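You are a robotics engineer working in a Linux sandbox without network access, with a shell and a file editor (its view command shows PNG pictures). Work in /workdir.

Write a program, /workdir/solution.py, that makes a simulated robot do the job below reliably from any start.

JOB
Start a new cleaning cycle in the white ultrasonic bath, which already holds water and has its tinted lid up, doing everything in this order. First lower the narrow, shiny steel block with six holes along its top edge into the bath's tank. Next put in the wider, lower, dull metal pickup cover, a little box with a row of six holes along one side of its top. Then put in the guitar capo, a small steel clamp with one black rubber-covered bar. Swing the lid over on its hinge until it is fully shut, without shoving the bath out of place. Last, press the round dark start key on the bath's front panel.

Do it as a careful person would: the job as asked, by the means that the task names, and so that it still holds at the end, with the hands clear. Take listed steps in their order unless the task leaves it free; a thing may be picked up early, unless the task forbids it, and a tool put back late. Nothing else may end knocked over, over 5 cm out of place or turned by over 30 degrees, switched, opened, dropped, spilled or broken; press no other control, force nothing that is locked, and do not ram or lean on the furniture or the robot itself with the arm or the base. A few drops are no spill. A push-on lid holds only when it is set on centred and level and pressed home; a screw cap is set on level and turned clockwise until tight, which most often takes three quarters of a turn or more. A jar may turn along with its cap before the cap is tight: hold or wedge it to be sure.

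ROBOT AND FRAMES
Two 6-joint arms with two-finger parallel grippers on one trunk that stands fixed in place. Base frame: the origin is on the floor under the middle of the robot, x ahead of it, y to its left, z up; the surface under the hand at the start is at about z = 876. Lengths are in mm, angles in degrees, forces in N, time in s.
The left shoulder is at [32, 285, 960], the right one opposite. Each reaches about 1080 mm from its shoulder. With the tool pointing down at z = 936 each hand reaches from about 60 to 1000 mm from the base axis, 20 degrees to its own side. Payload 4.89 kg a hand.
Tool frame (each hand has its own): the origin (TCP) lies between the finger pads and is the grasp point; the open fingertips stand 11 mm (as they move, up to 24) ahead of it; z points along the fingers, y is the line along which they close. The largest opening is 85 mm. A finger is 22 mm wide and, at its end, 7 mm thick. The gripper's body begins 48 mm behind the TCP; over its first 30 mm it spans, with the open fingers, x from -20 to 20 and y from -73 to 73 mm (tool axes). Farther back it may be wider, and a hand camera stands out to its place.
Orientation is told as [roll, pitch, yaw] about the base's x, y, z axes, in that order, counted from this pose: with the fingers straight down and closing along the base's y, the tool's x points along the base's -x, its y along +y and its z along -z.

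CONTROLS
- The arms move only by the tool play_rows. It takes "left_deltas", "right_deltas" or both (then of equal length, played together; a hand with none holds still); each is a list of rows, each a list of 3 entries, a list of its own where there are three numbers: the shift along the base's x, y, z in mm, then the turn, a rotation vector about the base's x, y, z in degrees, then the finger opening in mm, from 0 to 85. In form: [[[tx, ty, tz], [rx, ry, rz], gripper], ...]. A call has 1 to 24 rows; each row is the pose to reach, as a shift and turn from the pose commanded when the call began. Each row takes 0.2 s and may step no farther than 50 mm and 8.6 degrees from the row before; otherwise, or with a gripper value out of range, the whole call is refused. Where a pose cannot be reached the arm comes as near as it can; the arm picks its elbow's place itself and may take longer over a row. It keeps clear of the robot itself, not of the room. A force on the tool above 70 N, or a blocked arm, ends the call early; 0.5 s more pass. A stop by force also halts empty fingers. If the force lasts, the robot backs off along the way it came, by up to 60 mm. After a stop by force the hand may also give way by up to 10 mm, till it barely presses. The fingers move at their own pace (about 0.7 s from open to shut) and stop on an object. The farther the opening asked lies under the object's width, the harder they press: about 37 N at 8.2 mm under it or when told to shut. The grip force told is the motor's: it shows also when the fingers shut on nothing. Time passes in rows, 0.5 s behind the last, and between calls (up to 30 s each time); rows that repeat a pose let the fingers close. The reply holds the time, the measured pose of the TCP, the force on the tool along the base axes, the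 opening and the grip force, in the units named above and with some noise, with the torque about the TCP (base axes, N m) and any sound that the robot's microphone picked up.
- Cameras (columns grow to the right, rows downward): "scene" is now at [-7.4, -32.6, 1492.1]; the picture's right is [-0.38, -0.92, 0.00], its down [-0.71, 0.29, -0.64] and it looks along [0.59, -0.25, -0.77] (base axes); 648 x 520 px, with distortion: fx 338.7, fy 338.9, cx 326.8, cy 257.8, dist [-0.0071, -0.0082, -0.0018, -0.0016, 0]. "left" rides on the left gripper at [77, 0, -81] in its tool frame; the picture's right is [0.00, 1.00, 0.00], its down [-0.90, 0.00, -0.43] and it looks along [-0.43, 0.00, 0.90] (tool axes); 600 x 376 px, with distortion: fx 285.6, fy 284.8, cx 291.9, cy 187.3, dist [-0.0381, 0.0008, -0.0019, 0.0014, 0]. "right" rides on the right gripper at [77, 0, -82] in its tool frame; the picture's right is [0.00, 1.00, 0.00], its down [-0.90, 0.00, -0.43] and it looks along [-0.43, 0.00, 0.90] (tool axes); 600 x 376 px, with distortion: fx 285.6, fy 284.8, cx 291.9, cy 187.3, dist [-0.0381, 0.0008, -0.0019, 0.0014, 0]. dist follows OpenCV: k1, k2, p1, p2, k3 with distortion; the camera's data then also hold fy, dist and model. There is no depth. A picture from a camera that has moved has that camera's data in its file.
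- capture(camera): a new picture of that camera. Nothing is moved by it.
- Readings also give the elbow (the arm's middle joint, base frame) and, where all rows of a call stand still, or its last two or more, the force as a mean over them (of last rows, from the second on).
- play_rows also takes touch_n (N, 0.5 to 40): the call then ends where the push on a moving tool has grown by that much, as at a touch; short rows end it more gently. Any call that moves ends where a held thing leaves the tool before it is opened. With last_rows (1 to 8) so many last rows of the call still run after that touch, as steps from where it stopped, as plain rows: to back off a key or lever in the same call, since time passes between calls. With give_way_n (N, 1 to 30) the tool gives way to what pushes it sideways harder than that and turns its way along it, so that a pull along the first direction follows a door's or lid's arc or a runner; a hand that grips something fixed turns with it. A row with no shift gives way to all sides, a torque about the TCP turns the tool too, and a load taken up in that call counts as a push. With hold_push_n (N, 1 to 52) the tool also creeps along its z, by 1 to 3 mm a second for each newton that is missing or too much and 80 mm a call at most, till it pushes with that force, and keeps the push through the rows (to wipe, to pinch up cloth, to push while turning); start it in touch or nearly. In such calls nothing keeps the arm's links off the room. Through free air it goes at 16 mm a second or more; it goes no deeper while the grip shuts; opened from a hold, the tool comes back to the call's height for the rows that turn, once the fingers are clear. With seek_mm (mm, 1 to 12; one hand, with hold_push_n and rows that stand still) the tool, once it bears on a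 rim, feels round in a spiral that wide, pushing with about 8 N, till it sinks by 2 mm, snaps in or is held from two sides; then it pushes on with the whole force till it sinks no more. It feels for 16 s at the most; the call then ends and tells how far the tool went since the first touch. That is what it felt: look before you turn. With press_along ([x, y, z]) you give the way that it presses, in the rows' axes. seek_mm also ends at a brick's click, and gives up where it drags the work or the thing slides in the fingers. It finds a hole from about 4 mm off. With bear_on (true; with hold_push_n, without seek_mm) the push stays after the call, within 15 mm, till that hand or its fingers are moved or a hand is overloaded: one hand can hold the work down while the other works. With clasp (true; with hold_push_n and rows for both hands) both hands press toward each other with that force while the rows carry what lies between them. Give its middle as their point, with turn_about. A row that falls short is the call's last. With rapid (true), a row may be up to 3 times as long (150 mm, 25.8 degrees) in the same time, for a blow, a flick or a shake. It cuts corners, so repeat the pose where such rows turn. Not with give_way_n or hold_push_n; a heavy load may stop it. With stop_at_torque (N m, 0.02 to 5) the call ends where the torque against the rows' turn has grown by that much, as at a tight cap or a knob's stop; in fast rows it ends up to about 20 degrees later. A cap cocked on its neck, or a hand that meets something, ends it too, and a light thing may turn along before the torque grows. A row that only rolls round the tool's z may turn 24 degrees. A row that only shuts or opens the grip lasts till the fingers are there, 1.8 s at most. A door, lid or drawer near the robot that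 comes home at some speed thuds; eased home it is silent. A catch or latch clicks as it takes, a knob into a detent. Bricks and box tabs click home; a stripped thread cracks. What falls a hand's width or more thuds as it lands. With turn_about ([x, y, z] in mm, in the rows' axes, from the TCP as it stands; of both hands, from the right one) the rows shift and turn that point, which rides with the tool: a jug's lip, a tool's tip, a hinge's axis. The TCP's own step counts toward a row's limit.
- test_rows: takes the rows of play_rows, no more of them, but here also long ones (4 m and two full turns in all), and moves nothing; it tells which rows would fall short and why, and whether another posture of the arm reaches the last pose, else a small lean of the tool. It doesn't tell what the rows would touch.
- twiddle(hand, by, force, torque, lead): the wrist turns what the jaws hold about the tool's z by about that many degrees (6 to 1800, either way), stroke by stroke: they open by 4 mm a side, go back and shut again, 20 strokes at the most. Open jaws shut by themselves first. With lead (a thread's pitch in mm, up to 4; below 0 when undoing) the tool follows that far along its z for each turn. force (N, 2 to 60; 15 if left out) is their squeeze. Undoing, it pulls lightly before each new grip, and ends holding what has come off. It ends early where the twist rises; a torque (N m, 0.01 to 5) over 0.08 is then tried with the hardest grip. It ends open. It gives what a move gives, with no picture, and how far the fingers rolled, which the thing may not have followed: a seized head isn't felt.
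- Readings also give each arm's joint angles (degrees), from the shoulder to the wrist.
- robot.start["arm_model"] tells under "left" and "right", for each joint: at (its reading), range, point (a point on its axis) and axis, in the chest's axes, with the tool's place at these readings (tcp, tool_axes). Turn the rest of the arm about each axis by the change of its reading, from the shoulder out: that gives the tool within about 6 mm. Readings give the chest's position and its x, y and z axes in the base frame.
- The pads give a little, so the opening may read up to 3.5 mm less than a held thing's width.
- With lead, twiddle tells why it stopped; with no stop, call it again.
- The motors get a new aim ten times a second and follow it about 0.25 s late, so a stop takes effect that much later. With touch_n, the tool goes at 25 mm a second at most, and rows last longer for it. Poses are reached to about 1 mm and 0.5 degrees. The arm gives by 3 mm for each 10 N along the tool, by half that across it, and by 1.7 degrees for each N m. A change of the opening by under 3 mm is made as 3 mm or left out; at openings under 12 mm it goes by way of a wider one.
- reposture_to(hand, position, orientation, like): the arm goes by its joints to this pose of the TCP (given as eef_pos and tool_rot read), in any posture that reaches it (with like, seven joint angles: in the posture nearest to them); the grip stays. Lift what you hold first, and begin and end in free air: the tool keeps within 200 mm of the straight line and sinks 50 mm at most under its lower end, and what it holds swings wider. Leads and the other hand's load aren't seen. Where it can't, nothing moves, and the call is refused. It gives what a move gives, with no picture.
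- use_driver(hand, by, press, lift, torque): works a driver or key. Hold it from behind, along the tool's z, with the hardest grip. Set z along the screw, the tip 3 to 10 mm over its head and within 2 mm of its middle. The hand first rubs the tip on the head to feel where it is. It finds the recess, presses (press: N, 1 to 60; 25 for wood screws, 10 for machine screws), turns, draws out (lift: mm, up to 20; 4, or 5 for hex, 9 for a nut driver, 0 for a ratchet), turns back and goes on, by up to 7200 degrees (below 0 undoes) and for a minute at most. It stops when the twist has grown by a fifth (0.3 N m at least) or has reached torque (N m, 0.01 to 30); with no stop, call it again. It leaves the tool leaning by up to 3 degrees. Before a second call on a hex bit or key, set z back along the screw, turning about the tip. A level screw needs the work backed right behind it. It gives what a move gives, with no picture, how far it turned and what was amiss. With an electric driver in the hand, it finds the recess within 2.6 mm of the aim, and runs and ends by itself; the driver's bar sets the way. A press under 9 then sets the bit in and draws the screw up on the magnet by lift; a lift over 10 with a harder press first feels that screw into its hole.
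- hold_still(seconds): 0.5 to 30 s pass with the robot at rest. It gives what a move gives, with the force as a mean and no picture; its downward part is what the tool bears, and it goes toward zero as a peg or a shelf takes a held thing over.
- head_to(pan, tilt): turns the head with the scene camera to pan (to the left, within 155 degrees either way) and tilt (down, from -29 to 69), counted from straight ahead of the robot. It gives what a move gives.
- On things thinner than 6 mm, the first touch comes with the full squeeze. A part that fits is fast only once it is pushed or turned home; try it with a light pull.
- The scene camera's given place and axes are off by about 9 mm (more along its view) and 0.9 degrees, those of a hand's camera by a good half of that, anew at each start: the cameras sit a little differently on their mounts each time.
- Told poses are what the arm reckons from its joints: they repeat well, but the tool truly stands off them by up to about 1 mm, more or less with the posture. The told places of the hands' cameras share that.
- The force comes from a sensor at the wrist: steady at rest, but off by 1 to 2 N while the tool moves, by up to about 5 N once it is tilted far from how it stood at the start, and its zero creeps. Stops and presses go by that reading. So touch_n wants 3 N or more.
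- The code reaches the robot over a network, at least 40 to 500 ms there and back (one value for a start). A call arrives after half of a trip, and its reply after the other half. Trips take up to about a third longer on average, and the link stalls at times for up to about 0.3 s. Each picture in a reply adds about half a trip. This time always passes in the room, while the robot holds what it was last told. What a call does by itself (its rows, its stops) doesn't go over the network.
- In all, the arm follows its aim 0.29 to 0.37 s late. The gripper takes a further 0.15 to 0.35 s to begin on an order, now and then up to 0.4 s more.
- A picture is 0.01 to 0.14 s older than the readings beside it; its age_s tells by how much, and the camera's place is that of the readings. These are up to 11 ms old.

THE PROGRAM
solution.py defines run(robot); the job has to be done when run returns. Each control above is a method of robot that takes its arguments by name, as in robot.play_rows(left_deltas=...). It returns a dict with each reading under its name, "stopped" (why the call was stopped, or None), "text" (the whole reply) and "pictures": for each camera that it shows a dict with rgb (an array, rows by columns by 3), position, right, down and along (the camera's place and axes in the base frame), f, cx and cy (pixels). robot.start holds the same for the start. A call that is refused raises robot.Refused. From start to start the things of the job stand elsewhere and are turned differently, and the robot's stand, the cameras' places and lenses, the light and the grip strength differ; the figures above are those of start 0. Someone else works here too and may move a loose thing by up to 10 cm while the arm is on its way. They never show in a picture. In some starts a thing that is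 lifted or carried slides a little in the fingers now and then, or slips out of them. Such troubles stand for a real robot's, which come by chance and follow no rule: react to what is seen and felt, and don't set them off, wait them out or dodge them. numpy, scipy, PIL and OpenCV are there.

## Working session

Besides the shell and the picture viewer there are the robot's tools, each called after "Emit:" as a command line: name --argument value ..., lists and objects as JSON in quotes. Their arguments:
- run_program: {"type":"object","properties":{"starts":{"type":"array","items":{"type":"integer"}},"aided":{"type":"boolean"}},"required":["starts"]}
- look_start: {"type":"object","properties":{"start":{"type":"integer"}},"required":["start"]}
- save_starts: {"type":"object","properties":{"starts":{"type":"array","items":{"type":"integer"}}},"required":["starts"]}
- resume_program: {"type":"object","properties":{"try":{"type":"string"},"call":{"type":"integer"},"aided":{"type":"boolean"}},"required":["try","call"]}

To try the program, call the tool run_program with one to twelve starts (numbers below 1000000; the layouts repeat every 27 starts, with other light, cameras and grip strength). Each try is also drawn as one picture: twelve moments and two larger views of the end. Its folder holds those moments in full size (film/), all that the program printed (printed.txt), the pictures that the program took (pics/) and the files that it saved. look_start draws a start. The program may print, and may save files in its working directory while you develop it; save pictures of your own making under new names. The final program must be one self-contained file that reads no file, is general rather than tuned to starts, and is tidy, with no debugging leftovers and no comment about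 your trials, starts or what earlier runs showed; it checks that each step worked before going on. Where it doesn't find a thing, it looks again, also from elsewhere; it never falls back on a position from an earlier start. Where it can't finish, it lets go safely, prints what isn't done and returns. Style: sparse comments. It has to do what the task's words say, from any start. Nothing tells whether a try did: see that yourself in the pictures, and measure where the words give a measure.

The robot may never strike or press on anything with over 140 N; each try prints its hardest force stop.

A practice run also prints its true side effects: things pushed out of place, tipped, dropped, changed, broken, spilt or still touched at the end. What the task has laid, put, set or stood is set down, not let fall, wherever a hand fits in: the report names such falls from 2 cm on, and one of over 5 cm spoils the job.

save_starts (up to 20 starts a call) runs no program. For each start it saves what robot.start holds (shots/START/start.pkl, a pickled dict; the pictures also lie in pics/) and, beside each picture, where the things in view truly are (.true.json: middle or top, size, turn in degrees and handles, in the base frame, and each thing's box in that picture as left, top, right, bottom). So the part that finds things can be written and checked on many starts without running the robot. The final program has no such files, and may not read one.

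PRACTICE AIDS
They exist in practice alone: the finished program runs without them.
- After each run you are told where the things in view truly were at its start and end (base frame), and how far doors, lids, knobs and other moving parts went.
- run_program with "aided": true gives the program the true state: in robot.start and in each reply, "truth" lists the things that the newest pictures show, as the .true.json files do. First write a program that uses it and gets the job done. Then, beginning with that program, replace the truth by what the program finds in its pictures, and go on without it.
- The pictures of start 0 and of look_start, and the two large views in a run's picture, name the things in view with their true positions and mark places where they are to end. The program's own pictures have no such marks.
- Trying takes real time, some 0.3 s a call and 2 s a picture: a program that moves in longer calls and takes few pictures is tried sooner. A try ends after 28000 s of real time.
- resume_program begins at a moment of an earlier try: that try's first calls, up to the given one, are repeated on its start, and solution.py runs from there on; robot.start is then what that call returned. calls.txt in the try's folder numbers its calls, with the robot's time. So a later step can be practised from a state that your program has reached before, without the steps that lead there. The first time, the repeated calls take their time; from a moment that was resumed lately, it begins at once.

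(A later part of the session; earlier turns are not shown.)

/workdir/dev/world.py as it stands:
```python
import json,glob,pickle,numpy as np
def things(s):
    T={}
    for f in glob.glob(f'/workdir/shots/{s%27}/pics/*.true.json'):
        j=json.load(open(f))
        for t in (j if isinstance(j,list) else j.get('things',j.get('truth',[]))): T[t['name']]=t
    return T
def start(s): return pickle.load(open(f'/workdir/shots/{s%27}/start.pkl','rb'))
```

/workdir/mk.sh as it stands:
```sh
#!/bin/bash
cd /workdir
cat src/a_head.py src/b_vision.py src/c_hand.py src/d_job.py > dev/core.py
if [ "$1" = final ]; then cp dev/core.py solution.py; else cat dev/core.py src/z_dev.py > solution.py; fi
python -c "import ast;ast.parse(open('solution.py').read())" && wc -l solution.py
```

View /workdir/runs/038_start600/film.png

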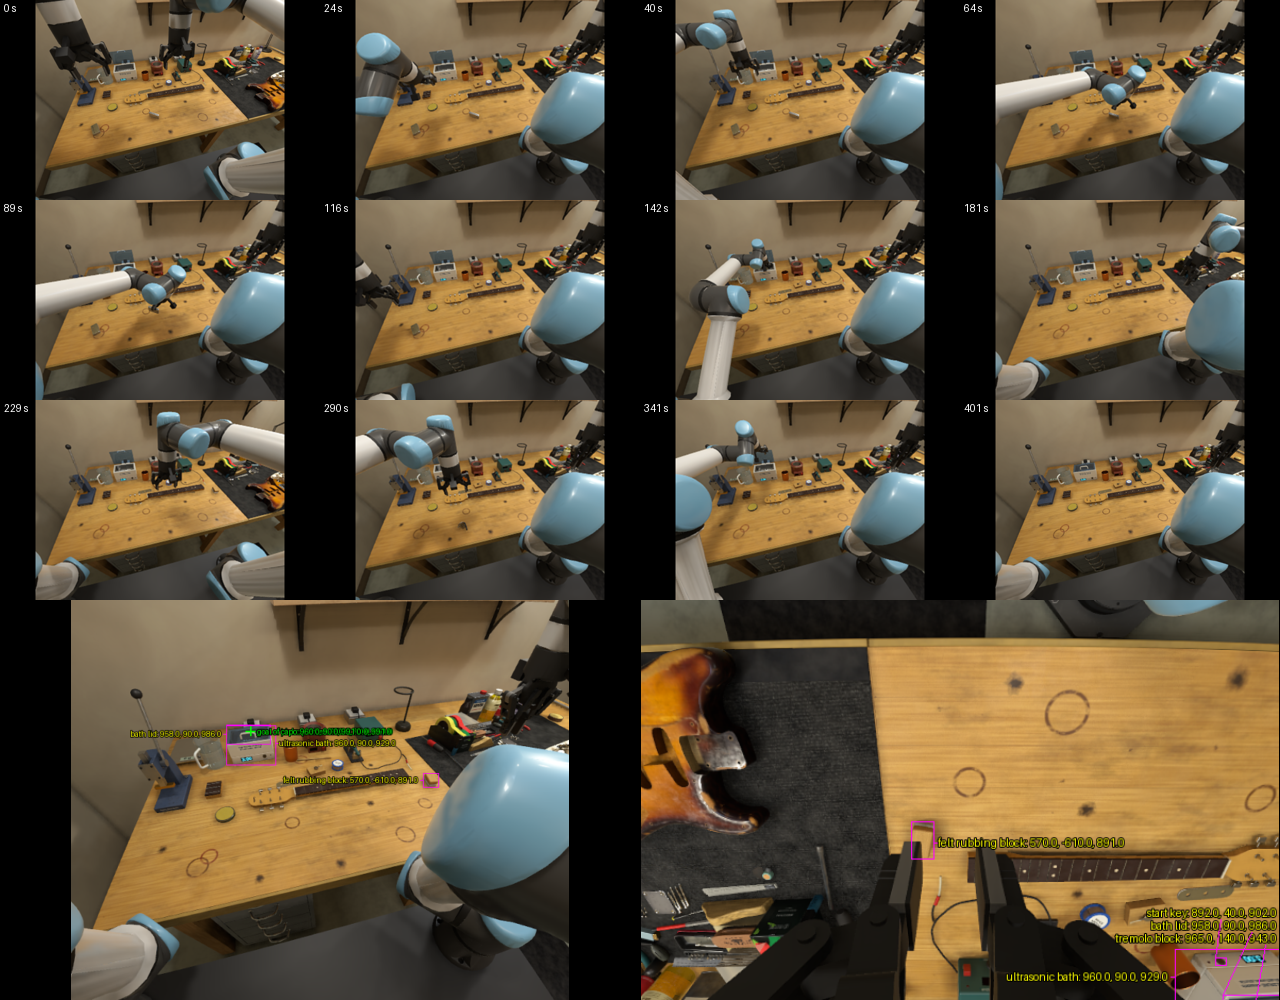

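Emit:
run_program --starts '[610,611,612,613,614,615,616,617,618,619,621,622]'

```text
start 610: the program ran to its end; ended at 347 s after 215 calls; force stops 0; side effects: none; picture: runs/039_start610/film.png
truly, at the start (base frame, mm): tremolo block middle [400.0, 134.0, 894.0], turned 140.0 degrees; ultrasonic bath middle [910.0, 140.0, 929.0], turned -90.0 degrees; pickup cover middle [317.0, -30.0, 885.0], turned 81.0 degrees; capo middle [555.0, -653.0, 885.0], turned -175.0 degrees; bath lid middle [962.0, 140.0, 1052.0], turned to 75.0 degrees (shut 0.0, open 100.0); start key middle [842.0, 90.0, 902.0], slid to -0.0 (shut 0.0, open 2.0)
truly, at the end (base frame, mm): tremolo block middle [915.0, 189.0, 943.0], turned 179.0 degrees; ultrasonic bath middle [910.0, 140.0, 929.0], turned -90.0 degrees; bath lid middle [908.0, 140.0, 986.0], turned to -0.0 degrees (shut 0.0, open 100.0); start key middle [842.0, 90.0, 902.0], slid to -0.0 (shut 0.0, open 2.0); felt rubbing block middle [520.0, -560.0, 891.0], turned -10.0 degrees; press ram middle [670.0, 450.0, 1012.0], slid to 0.0 (shut 0.0, open 24.0); press lever middle [734.0, 418.0, 1142.0], turned to -0.0 degrees (shut 0.0, open 110.0)
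truly, parts that move: bath lid turns from 0 (shut) to 100 (open) degrees: 75 at the start, -0 to 75 on the way, -0 at the end; start key slides from 0 (shut) to 2 (open) mm: -0 at the start, -0 to 1.5 on the way, -0 at the end; capo jaw turns from 10 (shut) to -8 (open) degrees: -0 at the start, -0 to -0 on the way, 0 at the end; fifth tuning key turns from 0 (shut) to 360 (open) degrees: -0 at the start, -0 to -0 on the way, -0 at the end; fourth tuning key turns from 0 (shut) to 360 (open) degrees: -0 at the start, -0 to -0 on the way, -0 at the end; sixth tuning key turns from 0 (shut) to 360 (open) degrees: -0 at the start, -0 to -0 on the way, -0 at the end; second tuning key turns from 0 (shut) to 360 (open) degrees: 0 at the start, 0 to 0 on the way, 0 at the end; third tuning key turns from 0 (shut) to 360 (open) degrees: 0 at the start, 0 to 0 on the way, 0 at the end
Trouble: the pickup cover slipped out of the fingers.
Done.

start 611: the program ran to its end; ended at 333 s after 199 calls; force stops 0; side effects: none; picture: runs/039_start611/film.png
truly, at the start (base frame, mm): tremolo block middle [281.0, -77.0, 894.0], turned 138.0 degrees; ultrasonic bath middle [910.0, 40.0, 929.0], turned -90.0 degrees; pickup cover middle [371.0, 139.0, 885.0], turned 70.0 degrees; capo middle [507.0, -749.0, 885.0], turned 170.0 degrees; bath lid middle [962.0, 40.0, 1052.0], turned to 75.0 degrees (shut 0.0, open 100.0); start key middle [842.0, -10.0, 902.0], slid to -0.0 (shut 0.0, open 2.0); guitar neck middle [580.0, -257.0, 891.0], turned 90.0 degrees; sixth tuning key middle [527.0, -52.0, 886.0], turned to -0.0 degrees (shut 0.0, open 360.0); press lever middle [734.0, 318.0, 1142.0], turned to -0.0 degrees (shut 0.0, open 110.0)
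truly, at the end (base frame, mm): tremolo block middle [914.0, 91.0, 943.0], turned -180.0 degrees; ultrasonic bath middle [910.0, 40.0, 929.0], turned -90.0 degrees; bath lid middle [908.0, 40.0, 986.0], turned to -0.0 degrees (shut 0.0, open 100.0); start key middle [842.0, -10.0, 902.0], slid to -0.0 (shut 0.0, open 2.0); felt rubbing block middle [520.0, -660.0, 891.0], turned -10.0 degrees; press ram middle [670.0, 350.0, 1012.0], slid to 0.0 (shut 0.0, open 24.0)
truly, parts that move: bath lid turns from 0 (shut) to 100 (open) degrees: 75 at the start, -0 to 75 on the way, -0 at the end; start key slides from 0 (shut) to 2 (open) mm: -0 at the start, -0 to 1.5 on the way, -0 at the end; sixth tuning key turns from 0 (shut) to 360 (open) degrees: -0 at the start, -0 to -0 on the way, -0 at the end; press lever turns from 0 (shut) to 110 (open) degrees: -0 at the start, -0 to -0 on the way, -0 at the end; capo jaw turns from 10 (shut) to -8 (open) degrees: -0 at the start, -0 to -0 on the way, -0 at the end; fourth tuning key turns from 0 (shut) to 360 (open) degrees: -0 at the start, -0 to -0 on the way, -0 at the end; fifth tuning key turns from 0 (shut) to 360 (open) degrees: -0 at the start, -0 to -0 on the way, -0 at the end; third tuning key turns from 0 (shut) to 360 (open) degrees: 0 at the start, 0 to 0 on the way, 0 at the end
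Done.

start 612: the program ran to its end; ended at 375 s after 202 calls; force stops 0; side effects: none; picture: runs/039_start612/film.png
truly, at the start (base frame, mm): tremolo block middle [278.0, 31.0, 894.0], turned 121.0 degrees; ultrasonic bath middle [910.0, 40.0, 929.0], turned -90.0 degrees; pickup cover middle [365.0, -196.0, 885.0], turned 50.0 degrees; capo middle [496.0, -747.0, 885.0], turned -160.0 degrees; bath lid middle [962.0, 40.0, 1052.0], turned to 75.0 degrees (shut 0.0, open 100.0); start key middle [842.0, -10.0, 902.0], slid to -0.0 (shut 0.0, open 2.0); fourth tuning key middle [527.0, 20.0, 886.0], turned to -0.0 degrees (shut 0.0, open 360.0); fifth tuning key middle [527.0, -16.0, 886.0], turned to -0.0 degrees (shut 0.0, open 360.0); oiling tin middle [540.0, 150.0, 882.0], turned -90.0 degrees; sixth tuning key middle [527.0, -52.0, 886.0], turned to -0.0 degrees (shut 0.0, open 360.0); press lever middle [734.0, 318.0, 1142.0], turned to -0.0 degrees (shut 0.0, open 110.0)
truly, at the end (base frame, mm): tremolo block middle [914.0, 91.0, 943.0], turned -179.0 degrees; ultrasonic bath middle [910.0, 40.0, 929.0], turned -90.0 degrees; bath lid middle [908.0, 40.0, 986.0], turned to -0.0 degrees (shut 0.0, open 100.0); start key middle [842.0, -10.0, 902.0], slid to -0.0 (shut 0.0, open 2.0); felt rubbing block middle [520.0, -660.0, 891.0], turned -10.0 degrees; press ram middle [670.0, 350.0, 1012.0], slid to 0.0 (shut 0.0, open 24.0)
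truly, parts that move: bath lid turns from 0 (shut) to 100 (open) degrees: 75 at the start, -0 to 75 on the way, -0 at the end; start key slides from 0 (shut) to 2 (open) mm: -0 at the start, -0 to 1.5 on the way, -0 at the end; fourth tuning key turns from 0 (shut) to 360 (open) degrees: -0 at the start, -0 to -0 on the way, -0 at the end; fifth tuning key turns from 0 (shut) to 360 (open) degrees: -0 at the start, -0 to -0 on the way, -0 at the end; sixth tuning key turns from 0 (shut) to 360 (open) degrees: -0 at the start, -0 to -0 on the way, -0 at the end; press lever turns from 0 (shut) to 110 (open) degrees: -0 at the start, -0 to -0 on the way, -0 at the end; capo jaw turns from 10 (shut) to -8 (open) degrees: -0 at the start, -0 to -0 on the way, -0 at the end; third tuning key turns from 0 (shut) to 360 (open) degrees: 0 at the start, 0 to 0 on the way, 0 at the end
Done.

start 613: the program ran to its end; ended at 393 s after 206 calls; force stops 0; side effects: none; picture: runs/039_start613/film.png
truly, at the start (base frame, mm): tremolo block middle [335.0, 20.0, 894.0], turned 82.0 degrees; ultrasonic bath middle [910.0, -10.0, 929.0], turned -90.0 degrees; pickup cover middle [338.0, -111.0, 885.0], turned 168.0 degrees; capo middle [624.0, -943.0, 885.0], turned -90.0 degrees; bath lid middle [962.0, -10.0, 1052.0], turned to 75.0 degrees (shut 0.0, open 100.0); start key middle [842.0, -60.0, 902.0], slid to -0.0 (shut 0.0, open 2.0); guitar neck middle [580.0, -307.0, 891.0], turned 90.0 degrees; fourth tuning key middle [527.0, -30.0, 886.0], turned to -0.0 degrees (shut 0.0, open 360.0); oiling tin middle [540.0, 100.0, 882.0], turned -90.0 degrees; fifth tuning key middle [527.0, -66.0, 886.0], turned to -0.0 degrees (shut 0.0, open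 360.0); sixth tuning key middle [527.0, -102.0, 886.0], turned to -0.0 degrees (shut 0.0, open 360.0); press lever middle [734.0, 268.0, 1142.0], turned to -0.0 degrees (shut 0.0, open 110.0); jack soldering jig middle [700.0, -270.0, 891.0], turned -80.0 degrees; press ram middle [670.0, 300.0, 1012.0], slid to 0.0 (shut 0.0, open 24.0); third tuning key middle [633.0, -30.0, 886.0], turned to 0.0 degrees (shut 0.0, open 360.0); solder spool middle [704.0, -378.0, 890.0], turned -130.0 degrees
truly, at the end (base frame, mm): tremolo block middle [916.0, 41.0, 943.0], turned 0.0 degrees; ultrasonic bath middle [910.0, -10.0, 929.0], turned -90.0 degrees; bath lid middle [908.0, -10.0, 986.0], turned to -0.0 degrees (shut 0.0, open 100.0); start key middle [842.0, -60.0, 902.0], slid to -0.0 (shut 0.0, open 2.0); felt rubbing block middle [520.0, -710.0, 891.0], turned -10.0 degrees
truly, parts that move: bath lid turns from 0 (shut) to 100 (open) degrees: 75 at the start, -0 to 75 on the way, -0 at the end; start key slides from 0 (shut) to 2 (open) mm: -0 at the start, -0 to 1.5 on the way, -0 at the end; fourth tuning key turns from 0 (shut) to 360 (open) degrees: -0 at the start, -0 to -0 on the way, -0 at the end; fifth tuning key turns from 0 (shut) to 360 (open) degrees: -0 at the start, -0 to -0 on the way, -0 at the end; sixth tuning key turns from 0 (shut) to 360 (open) degrees: -0 at the start, -0 to -0 on the way, -0 at the end; press lever turns from 0 (shut) to 110 (open) degrees: -0 at the start, -0 to -0 on the way, -0 at the end; press ram slides from 0 (shut) to 24 (open) mm: 0 at the start, 0 to 0 on the way, 0 at the end; third tuning key turns from 0 (shut) to 360 (open) degrees: 0 at the start, 0 to 0 on the way, 0 at the end
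Warning: the left arm leant on something.
Warning: the left arm leant on something.
Warning: the left arm leant on something.
Warning: the left arm leant on something.
Done.

start 614: the program ran to its end; ended at 373 s after 219 calls; force stops 0; side effects: none; picture: runs/039_start614/film.png
truly, at the start (base frame, mm): tremolo block middle [330.0, 133.0, 894.0], turned -96.0 degrees; ultrasonic bath middle [910.0, 140.0, 929.0], turned -90.0 degrees; pickup cover middle [439.0, -62.0, 885.0], turned 70.0 degrees; capo middle [624.0, -793.0, 885.0], turned -90.0 degrees; bath lid middle [962.0, 140.0, 1052.0], turned to 75.0 degrees (shut 0.0, open 100.0); start key middle [842.0, 90.0, 902.0], slid to -0.0 (shut 0.0, open 2.0); guitar neck middle [580.0, -157.0, 891.0], turned 90.0 degrees
truly, at the end (base frame, mm): tremolo block middle [917.0, 193.0, 943.0], turned -180.0 degrees; ultrasonic bath middle [910.0, 140.0, 929.0], turned -90.0 degrees; bath lid middle [908.0, 140.0, 986.0], turned to -0.0 degrees (shut 0.0, open 100.0); start key middle [842.0, 90.0, 902.0], slid to -0.0 (shut 0.0, open 2.0); felt rubbing block middle [520.0, -560.0, 891.0], turned -10.0 degrees; press ram middle [670.0, 450.0, 1012.0], slid to 0.0 (shut 0.0, open 24.0); press lever middle [734.0, 418.0, 1142.0], turned to -0.0 degrees (shut 0.0, open 110.0)
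truly, parts that move: bath lid turns from 0 (shut) to 100 (open) degrees: 75 at the start, -0 to 75 on the way, -0 at the end; start key slides from 0 (shut) to 2 (open) mm: -0 at the start, -0 to 1.5 on the way, -0 at the end; fifth tuning key turns from 0 (shut) to 360 (open) degrees: -0 at the start, -0 to -0 on the way, -0 at the end; fourth tuning key turns from 0 (shut) to 360 (open) degrees: -0 at the start, -0 to -0 on the way, -0 at the end; sixth tuning key turns from 0 (shut) to 360 (open) degrees: -0 at the start, -0 to -0 on the way, -0 at the end; second tuning key turns from 0 (shut) to 360 (open) degrees: 0 at the start, 0 to 0 on the way, 0 at the end; third tuning key turns from 0 (shut) to 360 (open) degrees: 0 at the start, 0 to 0 on the way, 0 at the end; first tuning key turns from 0 (shut) to 360 (open) degrees: 0 at the start, 0 to 0 on the way, 0 at the end
Trouble: the grip on the pickup cover missed.
Done.

start 615: the program ran to its end; ended at 360 s after 223 calls; force stops 0; side effects: none; picture: runs/039_start615/film.png
truly, at the start (base frame, mm): tremolo block middle [433.0, 63.0, 894.0], turned 24.0 degrees; ultrasonic bath middle [960.0, 90.0, 929.0], turned -90.0 degrees; pickup cover middle [373.0, -93.0, 885.0], turned 144.0 degrees; capo middle [534.0, -721.0, 885.0], turned -64.0 degrees; bath lid middle [1012.0, 90.0, 1052.0], turned to 75.0 degrees (shut 0.0, open 100.0); start key middle [892.0, 40.0, 902.0], slid to -0.0 (shut 0.0, open 2.0)
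truly, at the end (base frame, mm): tremolo block middle [964.0, 140.0, 943.0], turned 0.0 degrees; ultrasonic bath middle [960.0, 90.0, 929.0], turned -90.0 degrees; bath lid middle [958.0, 90.0, 986.0], turned to -0.0 degrees (shut 0.0, open 100.0); start key middle [892.0, 40.0, 902.0], slid to -0.0 (shut 0.0, open 2.0); felt rubbing block middle [570.0, -610.0, 891.0], turned -10.0 degrees
truly, parts that move: bath lid turns from 0 (shut) to 100 (open) degrees: 75 at the start, -0 to 75 on the way, -0 at the end; start key slides from 0 (shut) to 2 (open) mm: -0 at the start, -0 to 1.5 on the way, -0 at the end; capo jaw turns from 10 (shut) to -8 (open) degrees: -0 at the start, -0 to 0.1 on the way, 0.1 at the end; fourth tuning key turns from 0 (shut) to 360 (open) degrees: -0 at the start, -0 to -0 on the way, -0 at the end; fifth tuning key turns from 0 (shut) to 360 (open) degrees: -0 at the start, -0 to -0 on the way, -0 at the end; sixth tuning key turns from 0 (shut) to 360 (open) degrees: -0 at the start, -0 to -0 on the way, -0 at the end; third tuning key turns from 0 (shut) to 360 (open) degrees: 0 at the start, 0 to 0 on the way, 0 at the end; second tuning key turns from 0 (shut) to 360 (open) degrees: 0 at the start, 0 to 0 on the way, 0 at the end
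Trouble: the steel block slipped out of the fingers.
Done.

start 616: the program ran to its end; ended at 455 s after 260 calls; force stops 0; side effects: none; picture: runs/039_start616/film.png
truly, at the start (base frame, mm): tremolo block middle [235.0, 366.0, 894.0], turned 111.0 degrees; ultrasonic bath middle [910.0, 390.0, 929.0], turned -90.0 degrees; pickup cover middle [293.0, 178.0, 885.0], turned -179.0 degrees; capo middle [401.0, -499.0, 885.0], turned -34.0 degrees; bath lid middle [962.0, 390.0, 1052.0], turned to 75.0 degrees (shut 0.0, open 100.0); start key middle [842.0, 340.0, 902.0], slid to -0.0 (shut 0.0, open 2.0); press lever middle [734.0, 668.0, 1142.0], turned to -0.0 degrees (shut 0.0, open 110.0); guitar neck middle [580.0, 93.0, 891.0], turned 90.0 degrees; fourth tuning key middle [527.0, 370.0, 886.0], turned to -0.0 degrees (shut 0.0, open 360.0); fifth tuning key middle [527.0, 334.0, 886.0], turned to -0.0 degrees (shut 0.0, open 360.0); oiling tin middle [540.0, 500.0, 882.0], turned -90.0 degrees; sixth tuning key middle [527.0, 298.0, 886.0], turned to -0.0 degrees (shut 0.0, open 360.0); third tuning key middle [633.0, 370.0, 886.0], turned to 0.0 degrees (shut 0.0, open 360.0); press ram middle [670.0, 700.0, 1012.0], slid to 0.0 (shut 0.0, open 24.0); second tuning key middle [633.0, 334.0, 886.0], turned to 0.0 degrees (shut 0.0, open 360.0); first tuning key middle [633.0, 298.0, 886.0], turned to 0.0 degrees (shut 0.0, open 360.0)
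truly, at the end (base frame, mm): ultrasonic bath middle [910.0, 390.0, 929.0], turned -90.0 degrees; bath lid middle [908.0, 390.0, 986.0], turned to -0.0 degrees (shut 0.0, open 100.0); start key middle [842.0, 340.0, 902.0], slid to -0.0 (shut 0.0, open 2.0); press lever middle [734.0, 668.0, 1142.0], turned to -0.0 degrees (shut 0.0, open 110.0); oiling tin middle [538.0, 501.0, 882.0], turned -90.0 degrees; guitar body middle [373.0, -764.0, 907.0], turned -90.0 degrees; press ram middle [670.0, 700.0, 1012.0], slid to 0.0 (shut 0.0, open 24.0); black wire middle [457.0, -817.0, 929.0]; brown wire middle [452.0, -835.0, 933.0]; earbud middle [600.0, -605.0, 886.0], turned -90.0 degrees; truss rod wrench middle [613.0, -496.0, 885.0], turned 177.0 degrees; vape pen middle [661.0, -520.0, 931.0], turned -85.0 degrees; fourth tuning key middle [527.0, 370.0, 886.0], turned to -0.0 degrees (shut 0.0, open 360.0); guitar pick middle [604.0, -627.0, 880.0], turned -90.0 degrees
truly, parts that move: bath lid turns from 0 (shut) to 100 (open) degrees: 75 at the start, -0 to 75 on the way, -0 at the end; start key slides from 0 (shut) to 2 (open) mm: -0 at the start, -0 to 1.5 on the way, -0 at the end; press lever turns from 0 (shut) to 110 (open) degrees: -0 at the start, -0 to -0 on the way, -0 at the end; fourth tuning key turns from 0 (shut) to 360 (open) degrees: -0 at the start, -0 to -0 on the way, -0 at the end; fifth tuning key turns from 0 (shut) to 360 (open) degrees: -0 at the start, -0 to -0 on the way, -0 at the end; sixth tuning key turns from 0 (shut) to 360 (open) degrees: -0 at the start, -0 to -0 on the way, -0 at the end; third tuning key turns from 0 (shut) to 360 (open) degrees: 0 at the start, 0 to 0 on the way, 0 at the end; press ram slides from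 0 (shut) to 24 (open) mm: 0 at the start, 0 to 0 on the way, 0 at the end
Trouble: the steel block slipped out of the fingers.
Done.

start 617: the program ran to its end; ended at 409 s after 258 calls; force stops 0; side effects: none; picture: runs/039_start617/film.png
truly, at the start (base frame, mm): tremolo block middle [262.0, 12.0, 894.0], turned 110.0 degrees; ultrasonic bath middle [910.0, 40.0, 929.0], turned -90.0 degrees; pickup cover middle [469.0, 11.0, 885.0], turned 46.0 degrees; capo middle [624.0, -780.0, 885.0], turned 98.0 degrees; bath lid middle [962.0, 40.0, 1052.0], turned to 75.0 degrees (shut 0.0, open 100.0); start key middle [842.0, -10.0, 902.0], slid to -0.0 (shut 0.0, open 2.0); fourth tuning key middle [527.0, 20.0, 886.0], turned to -0.0 degrees (shut 0.0, open 360.0); oiling tin middle [540.0, 150.0, 882.0], turned -90.0 degrees; fifth tuning key middle [527.0, -16.0, 886.0], turned to -0.0 degrees (shut 0.0, open 360.0); guitar neck middle [580.0, -257.0, 891.0], turned 90.0 degrees; sixth tuning key middle [527.0, -52.0, 886.0], turned to -0.0 degrees (shut 0.0, open 360.0); press lever middle [734.0, 318.0, 1142.0], turned to -0.0 degrees (shut 0.0, open 110.0)
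truly, at the end (base frame, mm): ultrasonic bath middle [911.0, 40.0, 929.0], turned -90.0 degrees; bath lid middle [909.0, 40.0, 986.0], turned to -0.0 degrees (shut 0.0, open 100.0); start key middle [844.0, -11.0, 902.0], slid to -0.0 (shut 0.0, open 2.0); felt rubbing block middle [520.0, -660.0, 891.0], turned -10.0 degrees; press ram middle [670.0, 350.0, 1012.0], slid to 0.0 (shut 0.0, open 24.0)
truly, parts that move: bath lid turns from 0 (shut) to 100 (open) degrees: 75 at the start, -0 to 75 on the way, -0 at the end; start key slides from 0 (shut) to 2 (open) mm: -0 at the start, -0 to 1.5 on the way, -0 at the end; fourth tuning key turns from 0 (shut) to 360 (open) degrees: -0 at the start, -0 to -0 on the way, -0 at the end; fifth tuning key turns from 0 (shut) to 360 (open) degrees: -0 at the start, -0 to -0 on the way, -0 at the end; sixth tuning key turns from 0 (shut) to 360 (open) degrees: -0 at the start, -0 to -0 on the way, -0 at the end; press lever turns from 0 (shut) to 110 (open) degrees: -0 at the start, -0 to -0 on the way, -0 at the end; third tuning key turns from 0 (shut) to 360 (open) degrees: 0 at the start, 0 to 0 on the way, 0 at the end; second tuning key turns from 0 (shut) to 360 (open) degrees: 0 at the start, 0 to 0 on the way, 0 at the end
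Trouble: the steel block slipped out of the fingers.
Trouble: the steel block slipped out of the fingers.
Done.

start 618: the program ran to its end; ended at 392 s after 204 calls; force stops 0; side effects: none; picture: runs/039_start618/film.png
truly, at the start (base frame, mm): tremolo block middle [359.0, -204.0, 894.0], turned -85.0 degrees; ultrasonic bath middle [910.0, 40.0, 929.0], turned -90.0 degrees; pickup cover middle [262.0, 16.0, 885.0], turned 156.0 degrees; capo middle [624.0, -893.0, 885.0], turned -90.0 degrees; bath lid middle [962.0, 40.0, 1052.0], turned to 75.0 degrees (shut 0.0, open 100.0); start key middle [842.0, -10.0, 902.0], slid to -0.0 (shut 0.0, open 2.0); guitar neck middle [580.0, -257.0, 891.0], turned 90.0 degrees; sixth tuning key middle [527.0, -52.0, 886.0], turned to -0.0 degrees (shut 0.0, open 360.0); oiling tin middle [540.0, 150.0, 882.0], turned -90.0 degrees; fourth tuning key middle [527.0, 20.0, 886.0], turned to -0.0 degrees (shut 0.0, open 360.0); fifth tuning key middle [527.0, -16.0, 886.0], turned to -0.0 degrees (shut 0.0, open 360.0); press lever middle [734.0, 318.0, 1142.0], turned to -0.0 degrees (shut 0.0, open 110.0)
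truly, at the end (base frame, mm): tremolo block middle [917.0, 92.0, 943.0], turned 0.0 degrees; ultrasonic bath middle [910.0, 40.0, 929.0], turned -90.0 degrees; bath lid middle [908.0, 40.0, 986.0], turned to -0.0 degrees (shut 0.0, open 100.0); start key middle [842.0, -10.0, 902.0], slid to -0.0 (shut 0.0, open 2.0); felt rubbing block middle [520.0, -660.0, 891.0], turned -10.0 degrees; press ram middle [670.0, 350.0, 1012.0], slid to 0.0 (shut 0.0, open 24.0)
truly, parts that move: bath lid turns from 0 (shut) to 100 (open) degrees: 75 at the start, -0 to 75 on the way, -0 at the end; start key slides from 0 (shut) to 2 (open) mm: -0 at the start, -0 to 1.5 on the way, -0 at the end; sixth tuning key turns from 0 (shut) to 360 (open) degrees: -0 at the start, -0 to -0 on the way, -0 at the end; fourth tuning key turns from 0 (shut) to 360 (open) degrees: -0 at the start, -0 to -0 on the way, -0 at the end; fifth tuning key turns from 0 (shut) to 360 (open) degrees: -0 at the start, -0 to -0 on the way, -0 at the end; press lever turns from 0 (shut) to 110 (open) degrees: -0 at the start, -0 to -0 on the way, -0 at the end; third tuning key turns from 0 (shut) to 360 (open) degrees: 0 at the start, 0 to 0 on the way, 0 at the end; second tuning key turns from 0 (shut) to 360 (open) degrees: 0 at the start, 0 to 0 on the way, 0 at the end
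Done.

start 619: the program ran to its end; ended at 335 s after 198 calls; force stops 0; side effects: none; picture: runs/039_start619/film.png
truly, at the start (base frame, mm): tremolo block middle [275.0, 15.0, 894.0], turned -25.0 degrees; ultrasonic bath middle [910.0, 90.0, 929.0], turned -90.0 degrees; pickup cover middle [467.0, -30.0, 885.0], turned -103.0 degrees; capo middle [671.0, -695.0, 885.0], turned 173.0 degrees; bath lid middle [962.0, 90.0, 1052.0], turned to 75.0 degrees (shut 0.0, open 100.0); start key middle [842.0, 40.0, 902.0], slid to -0.0 (shut 0.0, open 2.0); guitar neck middle [580.0, -207.0, 891.0], turned 90.0 degrees; sixth tuning key middle [527.0, -2.0, 886.0], turned to -0.0 degrees (shut 0.0, open 360.0); fifth tuning key middle [527.0, 34.0, 886.0], turned to -0.0 degrees (shut 0.0, open 360.0); jack soldering jig middle [700.0, -170.0, 891.0], turned -80.0 degrees; first tuning key middle [633.0, -2.0, 886.0], turned to 0.0 degrees (shut 0.0, open 360.0); control plate middle [660.0, -50.0, 877.0], turned -86.0 degrees; fourth tuning key middle [527.0, 70.0, 886.0], turned to -0.0 degrees (shut 0.0, open 360.0)
truly, at the end (base frame, mm): tremolo block middle [914.0, 139.0, 943.0], turned 0.0 degrees; ultrasonic bath middle [910.0, 90.0, 929.0], turned -90.0 degrees; bath lid middle [908.0, 90.0, 986.0], turned to -0.0 degrees (shut 0.0, open 100.0); start key middle [842.0, 40.0, 902.0], slid to -0.0 (shut 0.0, open 2.0); felt rubbing block middle [520.0, -610.0, 891.0], turned -10.0 degrees; press ram middle [670.0, 400.0, 1012.0], slid to 0.0 (shut 0.0, open 24.0); press lever middle [734.0, 368.0, 1142.0], turned to -0.0 degrees (shut 0.0, open 110.0)
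truly, parts that move: bath lid turns from 0 (shut) to 100 (open) degrees: 75 at the start, -0 to 75 on the way, -0 at the end; start key slides from 0 (shut) to 2 (open) mm: -0 at the start, -0 to 1.5 on the way, -0 at the end; sixth tuning key turns from 0 (shut) to 360 (open) degrees: -0 at the start, -0 to -0 on the way, -0 at the end; fifth tuning key turns from 0 (shut) to 360 (open) degrees: -0 at the start, -0 to -0 on the way, -0 at the end; first tuning key turns from 0 (shut) to 360 (open) degrees: 0 at the start, 0 to 0 on the way, 0 at the end; fourth tuning key turns from 0 (shut) to 360 (open) degrees: -0 at the start, -0 to -0 on the way, -0 at the end; third tuning key turns from 0 (shut) to 360 (open) degrees: 0 at the start, 0 to 0 on the way, 0 at the end; second tuning key turns from 0 (shut) to 360 (open) degrees: 0 at the start, 0 to 0 on the way, 0 at the end
Done.

start 621: the program ran to its end; ended at 368 s after 207 calls; force stops 0; side effects: none; picture: runs/039_start621/film.png
truly, at the start (base frame, mm): tremolo block middle [361.0, 127.0, 894.0], turned -58.0 degrees; ultrasonic bath middle [960.0, 90.0, 929.0], turned -90.0 degrees; pickup cover middle [513.0, -59.0, 885.0], turned -120.0 degrees; capo middle [472.0, -778.0, 885.0], turned 54.0 degrees; bath lid middle [1012.0, 90.0, 1052.0], turned to 75.0 degrees (shut 0.0, open 100.0); start key middle [892.0, 40.0, 902.0], slid to -0.0 (shut 0.0, open 2.0); guitar neck middle [630.0, -207.0, 891.0], turned 90.0 degrees; press lever middle [784.0, 368.0, 1142.0], turned to -0.0 degrees (shut 0.0, open 110.0); sixth tuning key middle [577.0, -2.0, 886.0], turned to -0.0 degrees (shut 0.0, open 360.0); oiling tin middle [590.0, 200.0, 882.0], turned -90.0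 degrees; press ram middle [720.0, 400.0, 1012.0], slid to 0.0 (shut 0.0, open 24.0); fourth tuning key middle [577.0, 70.0, 886.0], turned to -0.0 degrees (shut 0.0, open 360.0); fifth tuning key middle [577.0, 34.0, 886.0], turned to -0.0 degrees (shut 0.0, open 360.0)
truly, at the end (base frame, mm): tremolo block middle [963.0, 141.0, 943.0], turned -1.0 degrees; ultrasonic bath middle [960.0, 90.0, 929.0], turned -90.0 degrees; bath lid middle [958.0, 90.0, 986.0], turned to -0.0 degrees (shut 0.0, open 100.0); start key middle [892.0, 40.0, 902.0], slid to -0.0 (shut 0.0, open 2.0); felt rubbing block middle [570.0, -610.0, 891.0], turned -10.0 degrees
truly, parts that move: bath lid turns from 0 (shut) to 100 (open) degrees: 75 at the start, -0 to 75 on the way, -0 at the end; start key slides from 0 (shut) to 2 (open) mm: -0 at the start, -0 to 1.5 on the way, -0 at the end; press lever turns from 0 (shut) to 110 (open) degrees: -0 at the start, -0 to -0 on the way, -0 at the end; sixth tuning key turns from 0 (shut) to 360 (open) degrees: -0 at the start, -0 to -0 on the way, -0 at the end; press ram slides from 0 (shut) to 24 (open) mm: 0 at the start, 0 to 0 on the way, 0 at the end; fourth tuning key turns from 0 (shut) to 360 (open) degrees: -0 at the start, -0 to -0 on the way, -0 at the end; fifth tuning key turns from 0 (shut) to 360 (open) degrees: -0 at the start, -0 to -0 on the way, -0 at the end; capo jaw turns from 10 (shut) to -8 (open) degrees: -0 at the start, -0 to -0 on the way, -0 at the end
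Done.

start 622: the program ran to its end; ended at 382 s after 197 calls; force stops 0; side effects: none; picture: runs/039_start622/film.png
truly, at the start (base frame, mm): tremolo block middle [451.0, 295.0, 894.0], turned 23.0 degrees; ultrasonic bath middle [910.0, 190.0, 929.0], turned -90.0 degrees; pickup cover middle [417.0, 80.0, 885.0], turned 39.0 degrees; capo middle [596.0, -909.0, 885.0], turned -77.0 degrees; bath lid middle [962.0, 190.0, 1052.0], turned to 75.0 degrees (shut 0.0, open 100.0); start key middle [842.0, 140.0, 902.0], slid to -0.0 (shut 0.0, open 2.0); guitar neck middle [580.0, -107.0, 891.0], turned 90.0 degrees; sixth tuning key middle [527.0, 98.0, 886.0], turned to -0.0 degrees (shut 0.0, open 360.0); jack soldering jig middle [700.0, -70.0, 891.0], turned -80.0 degrees; fifth tuning key middle [527.0, 134.0, 886.0], turned to -0.0 degrees (shut 0.0, open 360.0); solder spool middle [703.0, -178.0, 890.0], turned -130.0 degrees; control plate middle [660.0, 50.0, 877.0], turned -86.0 degrees; first tuning key middle [633.0, 98.0, 886.0], turned to 0.0 degrees (shut 0.0, open 360.0); fourth tuning key middle [527.0, 170.0, 886.0], turned to -0.0 degrees (shut 0.0, open 360.0); second tuning key middle [633.0, 134.0, 886.0], turned to 0.0 degrees (shut 0.0, open 360.0)
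truly, at the end (base frame, mm): tremolo block middle [915.0, 240.0, 943.0], turned 0.0 degrees; ultrasonic bath middle [910.0, 190.0, 929.0], turned -90.0 degrees; bath lid middle [908.0, 190.0, 986.0], turned to -0.0 degrees (shut 0.0, open 100.0); start key middle [842.0, 140.0, 902.0], slid to -0.0 (shut 0.0, open 2.0); press ram middle [670.0, 500.0, 1012.0], slid to 0.0 (shut 0.0, open 24.0); felt rubbing block middle [520.0, -510.0, 891.0], turned -10.0 degrees; press lever middle [734.0, 468.0, 1142.0], turned to -0.0 degrees (shut 0.0, open 110.0)
truly, parts that move: bath lid turns from 0 (shut) to 100 (open) degrees: 75 at the start, -0 to 75 on the way, -0 at the end; start key slides from 0 (shut) to 2 (open) mm: -0 at the start, -0 to 1.5 on the way, -0 at the end; sixth tuning key turns from 0 (shut) to 360 (open) degrees: -0 at the start, -0 to -0 on the way, -0 at the end; fifth tuning key turns from 0 (shut) to 360 (open) degrees: -0 at the start, -0 to -0 on the way, -0 at the end; first tuning key turns from 0 (shut) to 360 (open) degrees: 0 at the start, 0 to 0 on the way, 0 at the end; fourth tuning key turns from 0 (shut) to 360 (open) degrees: -0 at the start, -0 to -0 on the way, -0 at the end; second tuning key turns from 0 (shut) to 360 (open) degrees: 0 at the start, 0 to 0 on the way, 0 at the end; third tuning key turns from 0 (shut) to 360 (open) degrees: 0 at the start, 0 to 0 on the way, 0 at the end
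Done.
```

```bash
cd /workdir; ./mk.sh; cat dev/clear.py | head -70
```

```text
1368 solution.py
import sys,re,glob,os
from world import *
from kin import *
np.set_printoptions(suppress=True,precision=0,linewidth=200)
OFF={2:(0,0),3:(0,0),7:(0,300),8:(0,300),15:(0,0),22:(0,300)}
def offset(s):
    s%=27
    if s in OFF: return np.array([*OFF[s],0.])
    return np.array(things(s)['ultrasonic bath']['centre'])-[910,90,929]
def seg(a,b,n=None):
    return np.linspace(a,b,n or 2+int(np.linalg.norm(np.subtract(a,b))/4))
def lever(o,ang=0):
    p=np.array([692,368,1031.]);d=rot([0,-ang,0])@np.array([.352,0,.936])
    pts=np.vstack([seg(p,p+225*d),[p+232*d]]);r=np.r_[np.full(len(pts)-1,5.),16]
    return pts+o,r
def body(o):
    pts=np.array([[x,y,z] for x in range(650,781,10) for y in (372,400,428) for z in (900,950,1000,1060)],float)
    return pts+o,np.zeros(len(pts))
def jug(o):
    pts=np.array([[862+50*np.cos(a),264+50*np.sin(a),z] for a in np.arange(0,6.3,.2) for z in (960,1006)]+[[790,306,990]])
    return pts+o,np.zeros(len(pts))
def capsules(arm,q):
    t,R,P,A=arm.fk(q); W=P[4]+100*A[4]*np.sign((P[5]-P[4])@A[4]); z=R[:,2]; u=(W-P[4])/100; e=(P[4]-P[3])/np.linalg.norm(P[4]-P[3])
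    E=P[2]+131*e
    return [('upper',P[1],E,52),('elbow',P[2]+20*e,P[2]+140*e,58),('fore',P[2],P[3],42),('w1',P[3]-20*e,P[3]+120*e,41),('w2',P[4]-15*u,P[4]+110*u,41),('w3',W-20*z,W+100*z,41),
            ('grip',t-100*z+50*R[:,1],t-100*z-50*R[:,1],25),('fing',t-45*z+55*R[:,1],t-45*z-55*R[:,1],18),('cam',t-100*z,t-100*z+80*R[:,0],24)]
def gap(caps,obst):
    pts,r=obst;best=(1e9,'')
    for n,a,b,rad in caps:
        s=np.clip((pts-a)@(b-a)/((b-a)@(b-a)),0,1);g=(np.linalg.norm(pts-a-s[:,None]*(b-a),axis=1)-r-rad).min()
        best=min(best,(g,n))
    return best
def poses(run,side='l'):
    for l in open(run+'/trace.txt'):
        m=re.match(r'#(\d+) [\d.]+ (\S*) '+side+r' \[(.*?)\] \[(.*?)\]',l)
        if m: yield int(m[1]),m[2],np.array(eval(m[3]+','+m[4]),float)
if __name__=='__main__':
    a=Arm(start(2),'left');q=[9.5,43,68,161.8,87.6,-2.1];print(a.fk(q)[0],gap(capsules(a,q),lever(offset(2),17.8)),gap(capsules(a,q),lever(offset(2))))
    for run in sorted(sum([glob.glob('/workdir/runs/'+x) for x in sys.argv[1:]],[])):
        s=int(run.split('start')[1]);a=Arm(start(s),'left');o=offset(s);q=None;prev=None;W={};O=dict(lever=lever(o),body=body(o),jug=jug(o))
        for n,tag,p in poses(run):
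            for pp in ([p] if prev is None else np.linspace(prev,p,2+int(np.linalg.norm(p[:3]-prev[:3])/40))[1:]):
                q,e=a.ik(pp[:3],ori(*pp[3:]),q,40);c=capsules(a,q)
                for k,ob in O.items():
                    g=gap(c,ob);key=(k,tag.split('<')[0]+('' if pp is p or (pp==p).all() else '~'))
                    if g[0]<W.get(key,(45,))[0]: W[key]=(*g,n)
            prev=p
        print(os.path.basename(run),s%27,' '.join(f"{k[0]}/{k[1]}:{v[0]:.0f}{v[1]}#{v[2]}" for k,v in sorted(W.items(),key=lambda kv:kv[1][0]) if k[0]!='jug' or v[0]<25))
```

Emit:
run_program --starts '[613]' --aided true

```text
start 613: the program ran to its end; ended at 397 s after 205 calls; force stops 0; side effects: none; picture: runs/040_start613/film.png
truly, at the start (base frame, mm): tremolo block middle [335.0, 20.0, 894.0], turned 82.0 degrees; ultrasonic bath middle [910.0, -10.0, 929.0], turned -90.0 degrees; pickup cover middle [338.0, -111.0, 885.0], turned 168.0 degrees; capo middle [624.0, -943.0, 885.0], turned -90.0 degrees; bath lid middle [962.0, -10.0, 1052.0], turned to 75.0 degrees (shut 0.0, open 100.0); start key middle [842.0, -60.0, 902.0], slid to -0.0 (shut 0.0, open 2.0); guitar neck middle [580.0, -307.0, 891.0], turned 90.0 degrees; fourth tuning key middle [527.0, -30.0, 886.0], turned to -0.0 degrees (shut 0.0, open 360.0); oiling tin middle [540.0, 100.0, 882.0], turned -90.0 degrees; fifth tuning key middle [527.0, -66.0, 886.0], turned to -0.0 degrees (shut 0.0, open 360.0); sixth tuning key middle [527.0, -102.0, 886.0], turned to -0.0 degrees (shut 0.0, open 360.0); press lever middle [734.0, 268.0, 1142.0], turned to -0.0 degrees (shut 0.0, open 110.0); jack soldering jig middle [700.0, -270.0, 891.0], turned -80.0 degrees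; press ram middle [670.0, 300.0, 1012.0], slid to 0.0 (shut 0.0, open 24.0); third tuning key middle [633.0, -30.0, 886.0], turned to 0.0 degrees (shut 0.0, open 360.0); solder spool middle [704.0, -378.0, 890.0], turned -130.0 degrees
truly, at the end (base frame, mm): tremolo block middle [915.0, 42.0, 943.0], turned -1.0 degrees; ultrasonic bath middle [910.0, -10.0, 929.0], turned -90.0 degrees; bath lid middle [908.0, -10.0, 986.0], turned to -0.0 degrees (shut 0.0, open 100.0); start key middle [842.0, -60.0, 902.0], slid to -0.0 (shut 0.0, open 2.0); felt rubbing block middle [520.0, -710.0, 891.0], turned -10.0 degrees
truly, parts that move: bath lid turns from 0 (shut) to 100 (open) degrees: 75 at the start, -0 to 75 on the way, -0 at the end; start key slides from 0 (shut) to 2 (open) mm: -0 at the start, -0 to 1.5 on the way, -0 at the end; fourth tuning key turns from 0 (shut) to 360 (open) degrees: -0 at the start, -0 to -0 on the way, -0 at the end; fifth tuning key turns from 0 (shut) to 360 (open) degrees: -0 at the start, -0 to -0 on the way, -0 at the end; sixth tuning key turns from 0 (shut) to 360 (open) degrees: -0 at the start, -0 to -0 on the way, -0 at the end; press lever turns from 0 (shut) to 110 (open) degrees: -0 at the start, -0 to -0 on the way, -0 at the end; press ram slides from 0 (shut) to 24 (open) mm: 0 at the start, 0 to 0 on the way, 0 at the end; third tuning key turns from 0 (shut) to 360 (open) degrees: 0 at the start, 0 to 0 on the way, 0 at the end
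Warning: the left arm leant on something.
Warning: the left arm leant on something.
Warning: the left arm leant on something.
Warning: the left arm leant on something.
Done.
```

```bash
cd /workdir; grep -n -B6 -A3 "leant" runs/040_start613/trace.txt | cut -c1-220 | head -80; cd dev; python clear.py '040*'
```

```text
56-      TRUE tremolo block [773.0, 4.0, 1015.0] 0.0 1
57-#48 pic 15 lower<load
58-      TRUE tremolo block [773.0, 4.0, 1014.0] 0.0 1
59-    panel_match 0.75
60-#49 81.9 lower<load l [910.5, 38.8, 1020.6] [0.2, -25.2, -0.4] F [-0.4, 0.1, -2.3] w 14.0 42.2 
61-      TRUE tremolo block [917.0, 39.0, 989.0] 0.0 1
62:  ODD #50 lower<load the left forearm leant on something, up to 11 N
63-#50 84.7 lower<load l [909.0, 37.6, 985.9] [-0.3, -25.0, 0.2] F [-0.2, 0.6, -2.6] w 14.0 41.7 
64-      TRUE tremolo block [916.0, 38.0, 954.0] 0.0 1
65:  ODD #51 lower<load the left forearm leant on something, up to 18 N
66-#51 87.9 lower<load l [909.5, 36.1, 976.0] [-0.4, -25.3, 0.1] F [0.1, 0.8, -2.4] w 14.0 41.5 stopped in row 11 (left hand): the force on the tool changed by as much as was asked; the commanded pose now lies on the row
67-      TRUE tremolo block [916.0, 36.0, 944.0] 0.0 1
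68:  ODD #52 lower<load the left forearm leant on something, up to 15 N
69-#52 89.8 lower<load l [908.9, 37.4, 975.3] [-0.1, -24.9, 0.1] F [0.0, 0.2, -0.4] w 19.4 0.0 
70-      TRUE tremolo block [915.0, 37.0, 943.0] 0.0 0
71:  ODD #53 load the left forearm leant on something, up to 14 N
72-#53 91.5 load l [909.9, 39.9, 1017.6] [-0.2, -24.8, 0.3] F [0.3, 0.5, -0.5] w 19.4 0.0 
73-#54 94.1 overview<tank_filled l [791.4, -11.1, 1156.4] [0.1, -45.0, 0.2] F [-0.8, 0.3, -0.7] w 85.3 0.0 
74-#55 pic 16 overview<tank_filled
[ 930.  128. 1055.] (np.float64(-0.9386194947671598), 'w1') (np.float64(1.3479519931678894), 'w1')
040_start613 19 jug/lower:11fing#52 lever/load:15w1#53 lever/lower:16w1#49 lever/load~:18w1#53 jug/load~:23fing#53 lever/lower~:27w1#49 lever/overview~:28w1#54 lever/make_room:37fore#81
```

```bash
cd /workdir; ls runs/040_start613/film runs/039_start613/film; cat dev/kin.py; cat dev/world.py; ls runs | grep -E "start(19|46|73|100|127|208|316|343|370|397|424|505|532|559)$"; grep -l leant runs/*/trace.txt runs/*/printed.txt
```

```text
runs/039_start613/film:
00_0s.png
01_24s.png
02_45s.png
03_70s.png
04_88s.png
05_117s.png
06_143s.png
07_184s.png
08_226s.png
09_283s.png
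10_332s.png
11_393s.png

runs/040_start613/film:
00_0s.png
01_18s.png
02_46s.png
03_64s.png
04_90s.png
05_110s.png
06_145s.png
07_174s.png
08_231s.png
09_276s.png
10_344s.png
11_397s.png
import numpy as np, pickle
from scipy.spatial.transform import Rotation as Rot
R0=np.diag([-1.,1,-1])
def rot(v): return Rot.from_rotvec(np.radians(v)).as_matrix()
def ori(r,p,y): return Rot.from_euler('xyz',[r,p,y],degrees=True).as_matrix()@R0
class Arm:
    def __init__(s,start,side):
        m=start['arm_model'][side]; s.c=np.array(start['chest position'])
        s.idx=[0,1,3,4,5,6]
        s.at=np.array(m['at'])[s.idx]; s.rng=np.array(m['range'])[s.idx]
        s.pt=np.array(m['point'])[s.idx]+s.c; s.ax=np.array(m['axis'])[s.idx]; s.ax/=np.linalg.norm(s.ax,axis=1)[:,None]
        s.tcp=np.array(m['tcp'])+s.c; s.R=np.array(m['tool_axes']).T
    def fk(s,q):
        R=np.eye(3);t=np.zeros(3);P=[];A=[]
        for i in range(6):
            P.append(R@s.pt[i]+t);A.append(R@s.ax[i])
            r=rot(s.ax[i]*(q[i]-s.at[i]))
            t=R@(s.pt[i]-r@s.pt[i])+t;R=R@r
        return R@s.tcp+t,R@s.R,np.array(P),np.array(A)
    def ik(s,p,R,q=None,n=200):
        q=np.array(s.at if q is None else q,float)
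        for _ in range(n):
            t,Rc,P,A=s.fk(q)
            e=np.r_[p-t,300*Rot.from_matrix(R@Rc.T).as_rotvec()]
            if np.linalg.norm(e)<.05:break
            J=np.vstack([np.cross(A,t-P).T,300*A.T])
            d=np.degrees(J.T@np.linalg.solve(J@J.T+100*np.eye(6),e))
            q=np.clip(q+d*min(1,10/np.abs(d).max()),s.rng[:,0],s.rng[:,1])
        return q,np.linalg.norm(e)
if __name__=='__main__':
    d=pickle.load(open('shots/0/start.pkl','rb'))
    a=Arm(d,'left')
    np.set_printoptions(precision=0,suppress=True,linewidth=200)
    for b in [(960,40),(966,65),(960,90),(910,-10),(969,373),(910,190)]:
      for z in (935,1050):
        for lean in (10,15,20,25,30):
            q,e=a.ik(np.array([b[0],b[1],z]),ori(0,-lean,0))
            P=a.fk(q)[2]
            print(b,z,lean,q,round(e,1),P[2],P[3],P[4])
import json,glob,pickle,numpy as np
def things(s):
    T={}
    for f in glob.glob(f'/workdir/shots/{s%27}/pics/*.true.json'):
        j=json.load(open(f))
        for t in (j if isinstance(j,list) else j.get('things',j.get('truth',[]))): T[t['name']]=t
    return T
def start(s): return pickle.load(open(f'/workdir/shots/{s%27}/start.pkl','rb'))
006_start19
016_start127
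020_start208
030_start532
031_start532
037_start559
runs/036_start553/trace.txt
runs/040_start613/trace.txt
runs/029_start407/printed.txt
runs/036_start553/printed.txt
runs/039_start613/printed.txt
runs/040_start613/printed.txt
```

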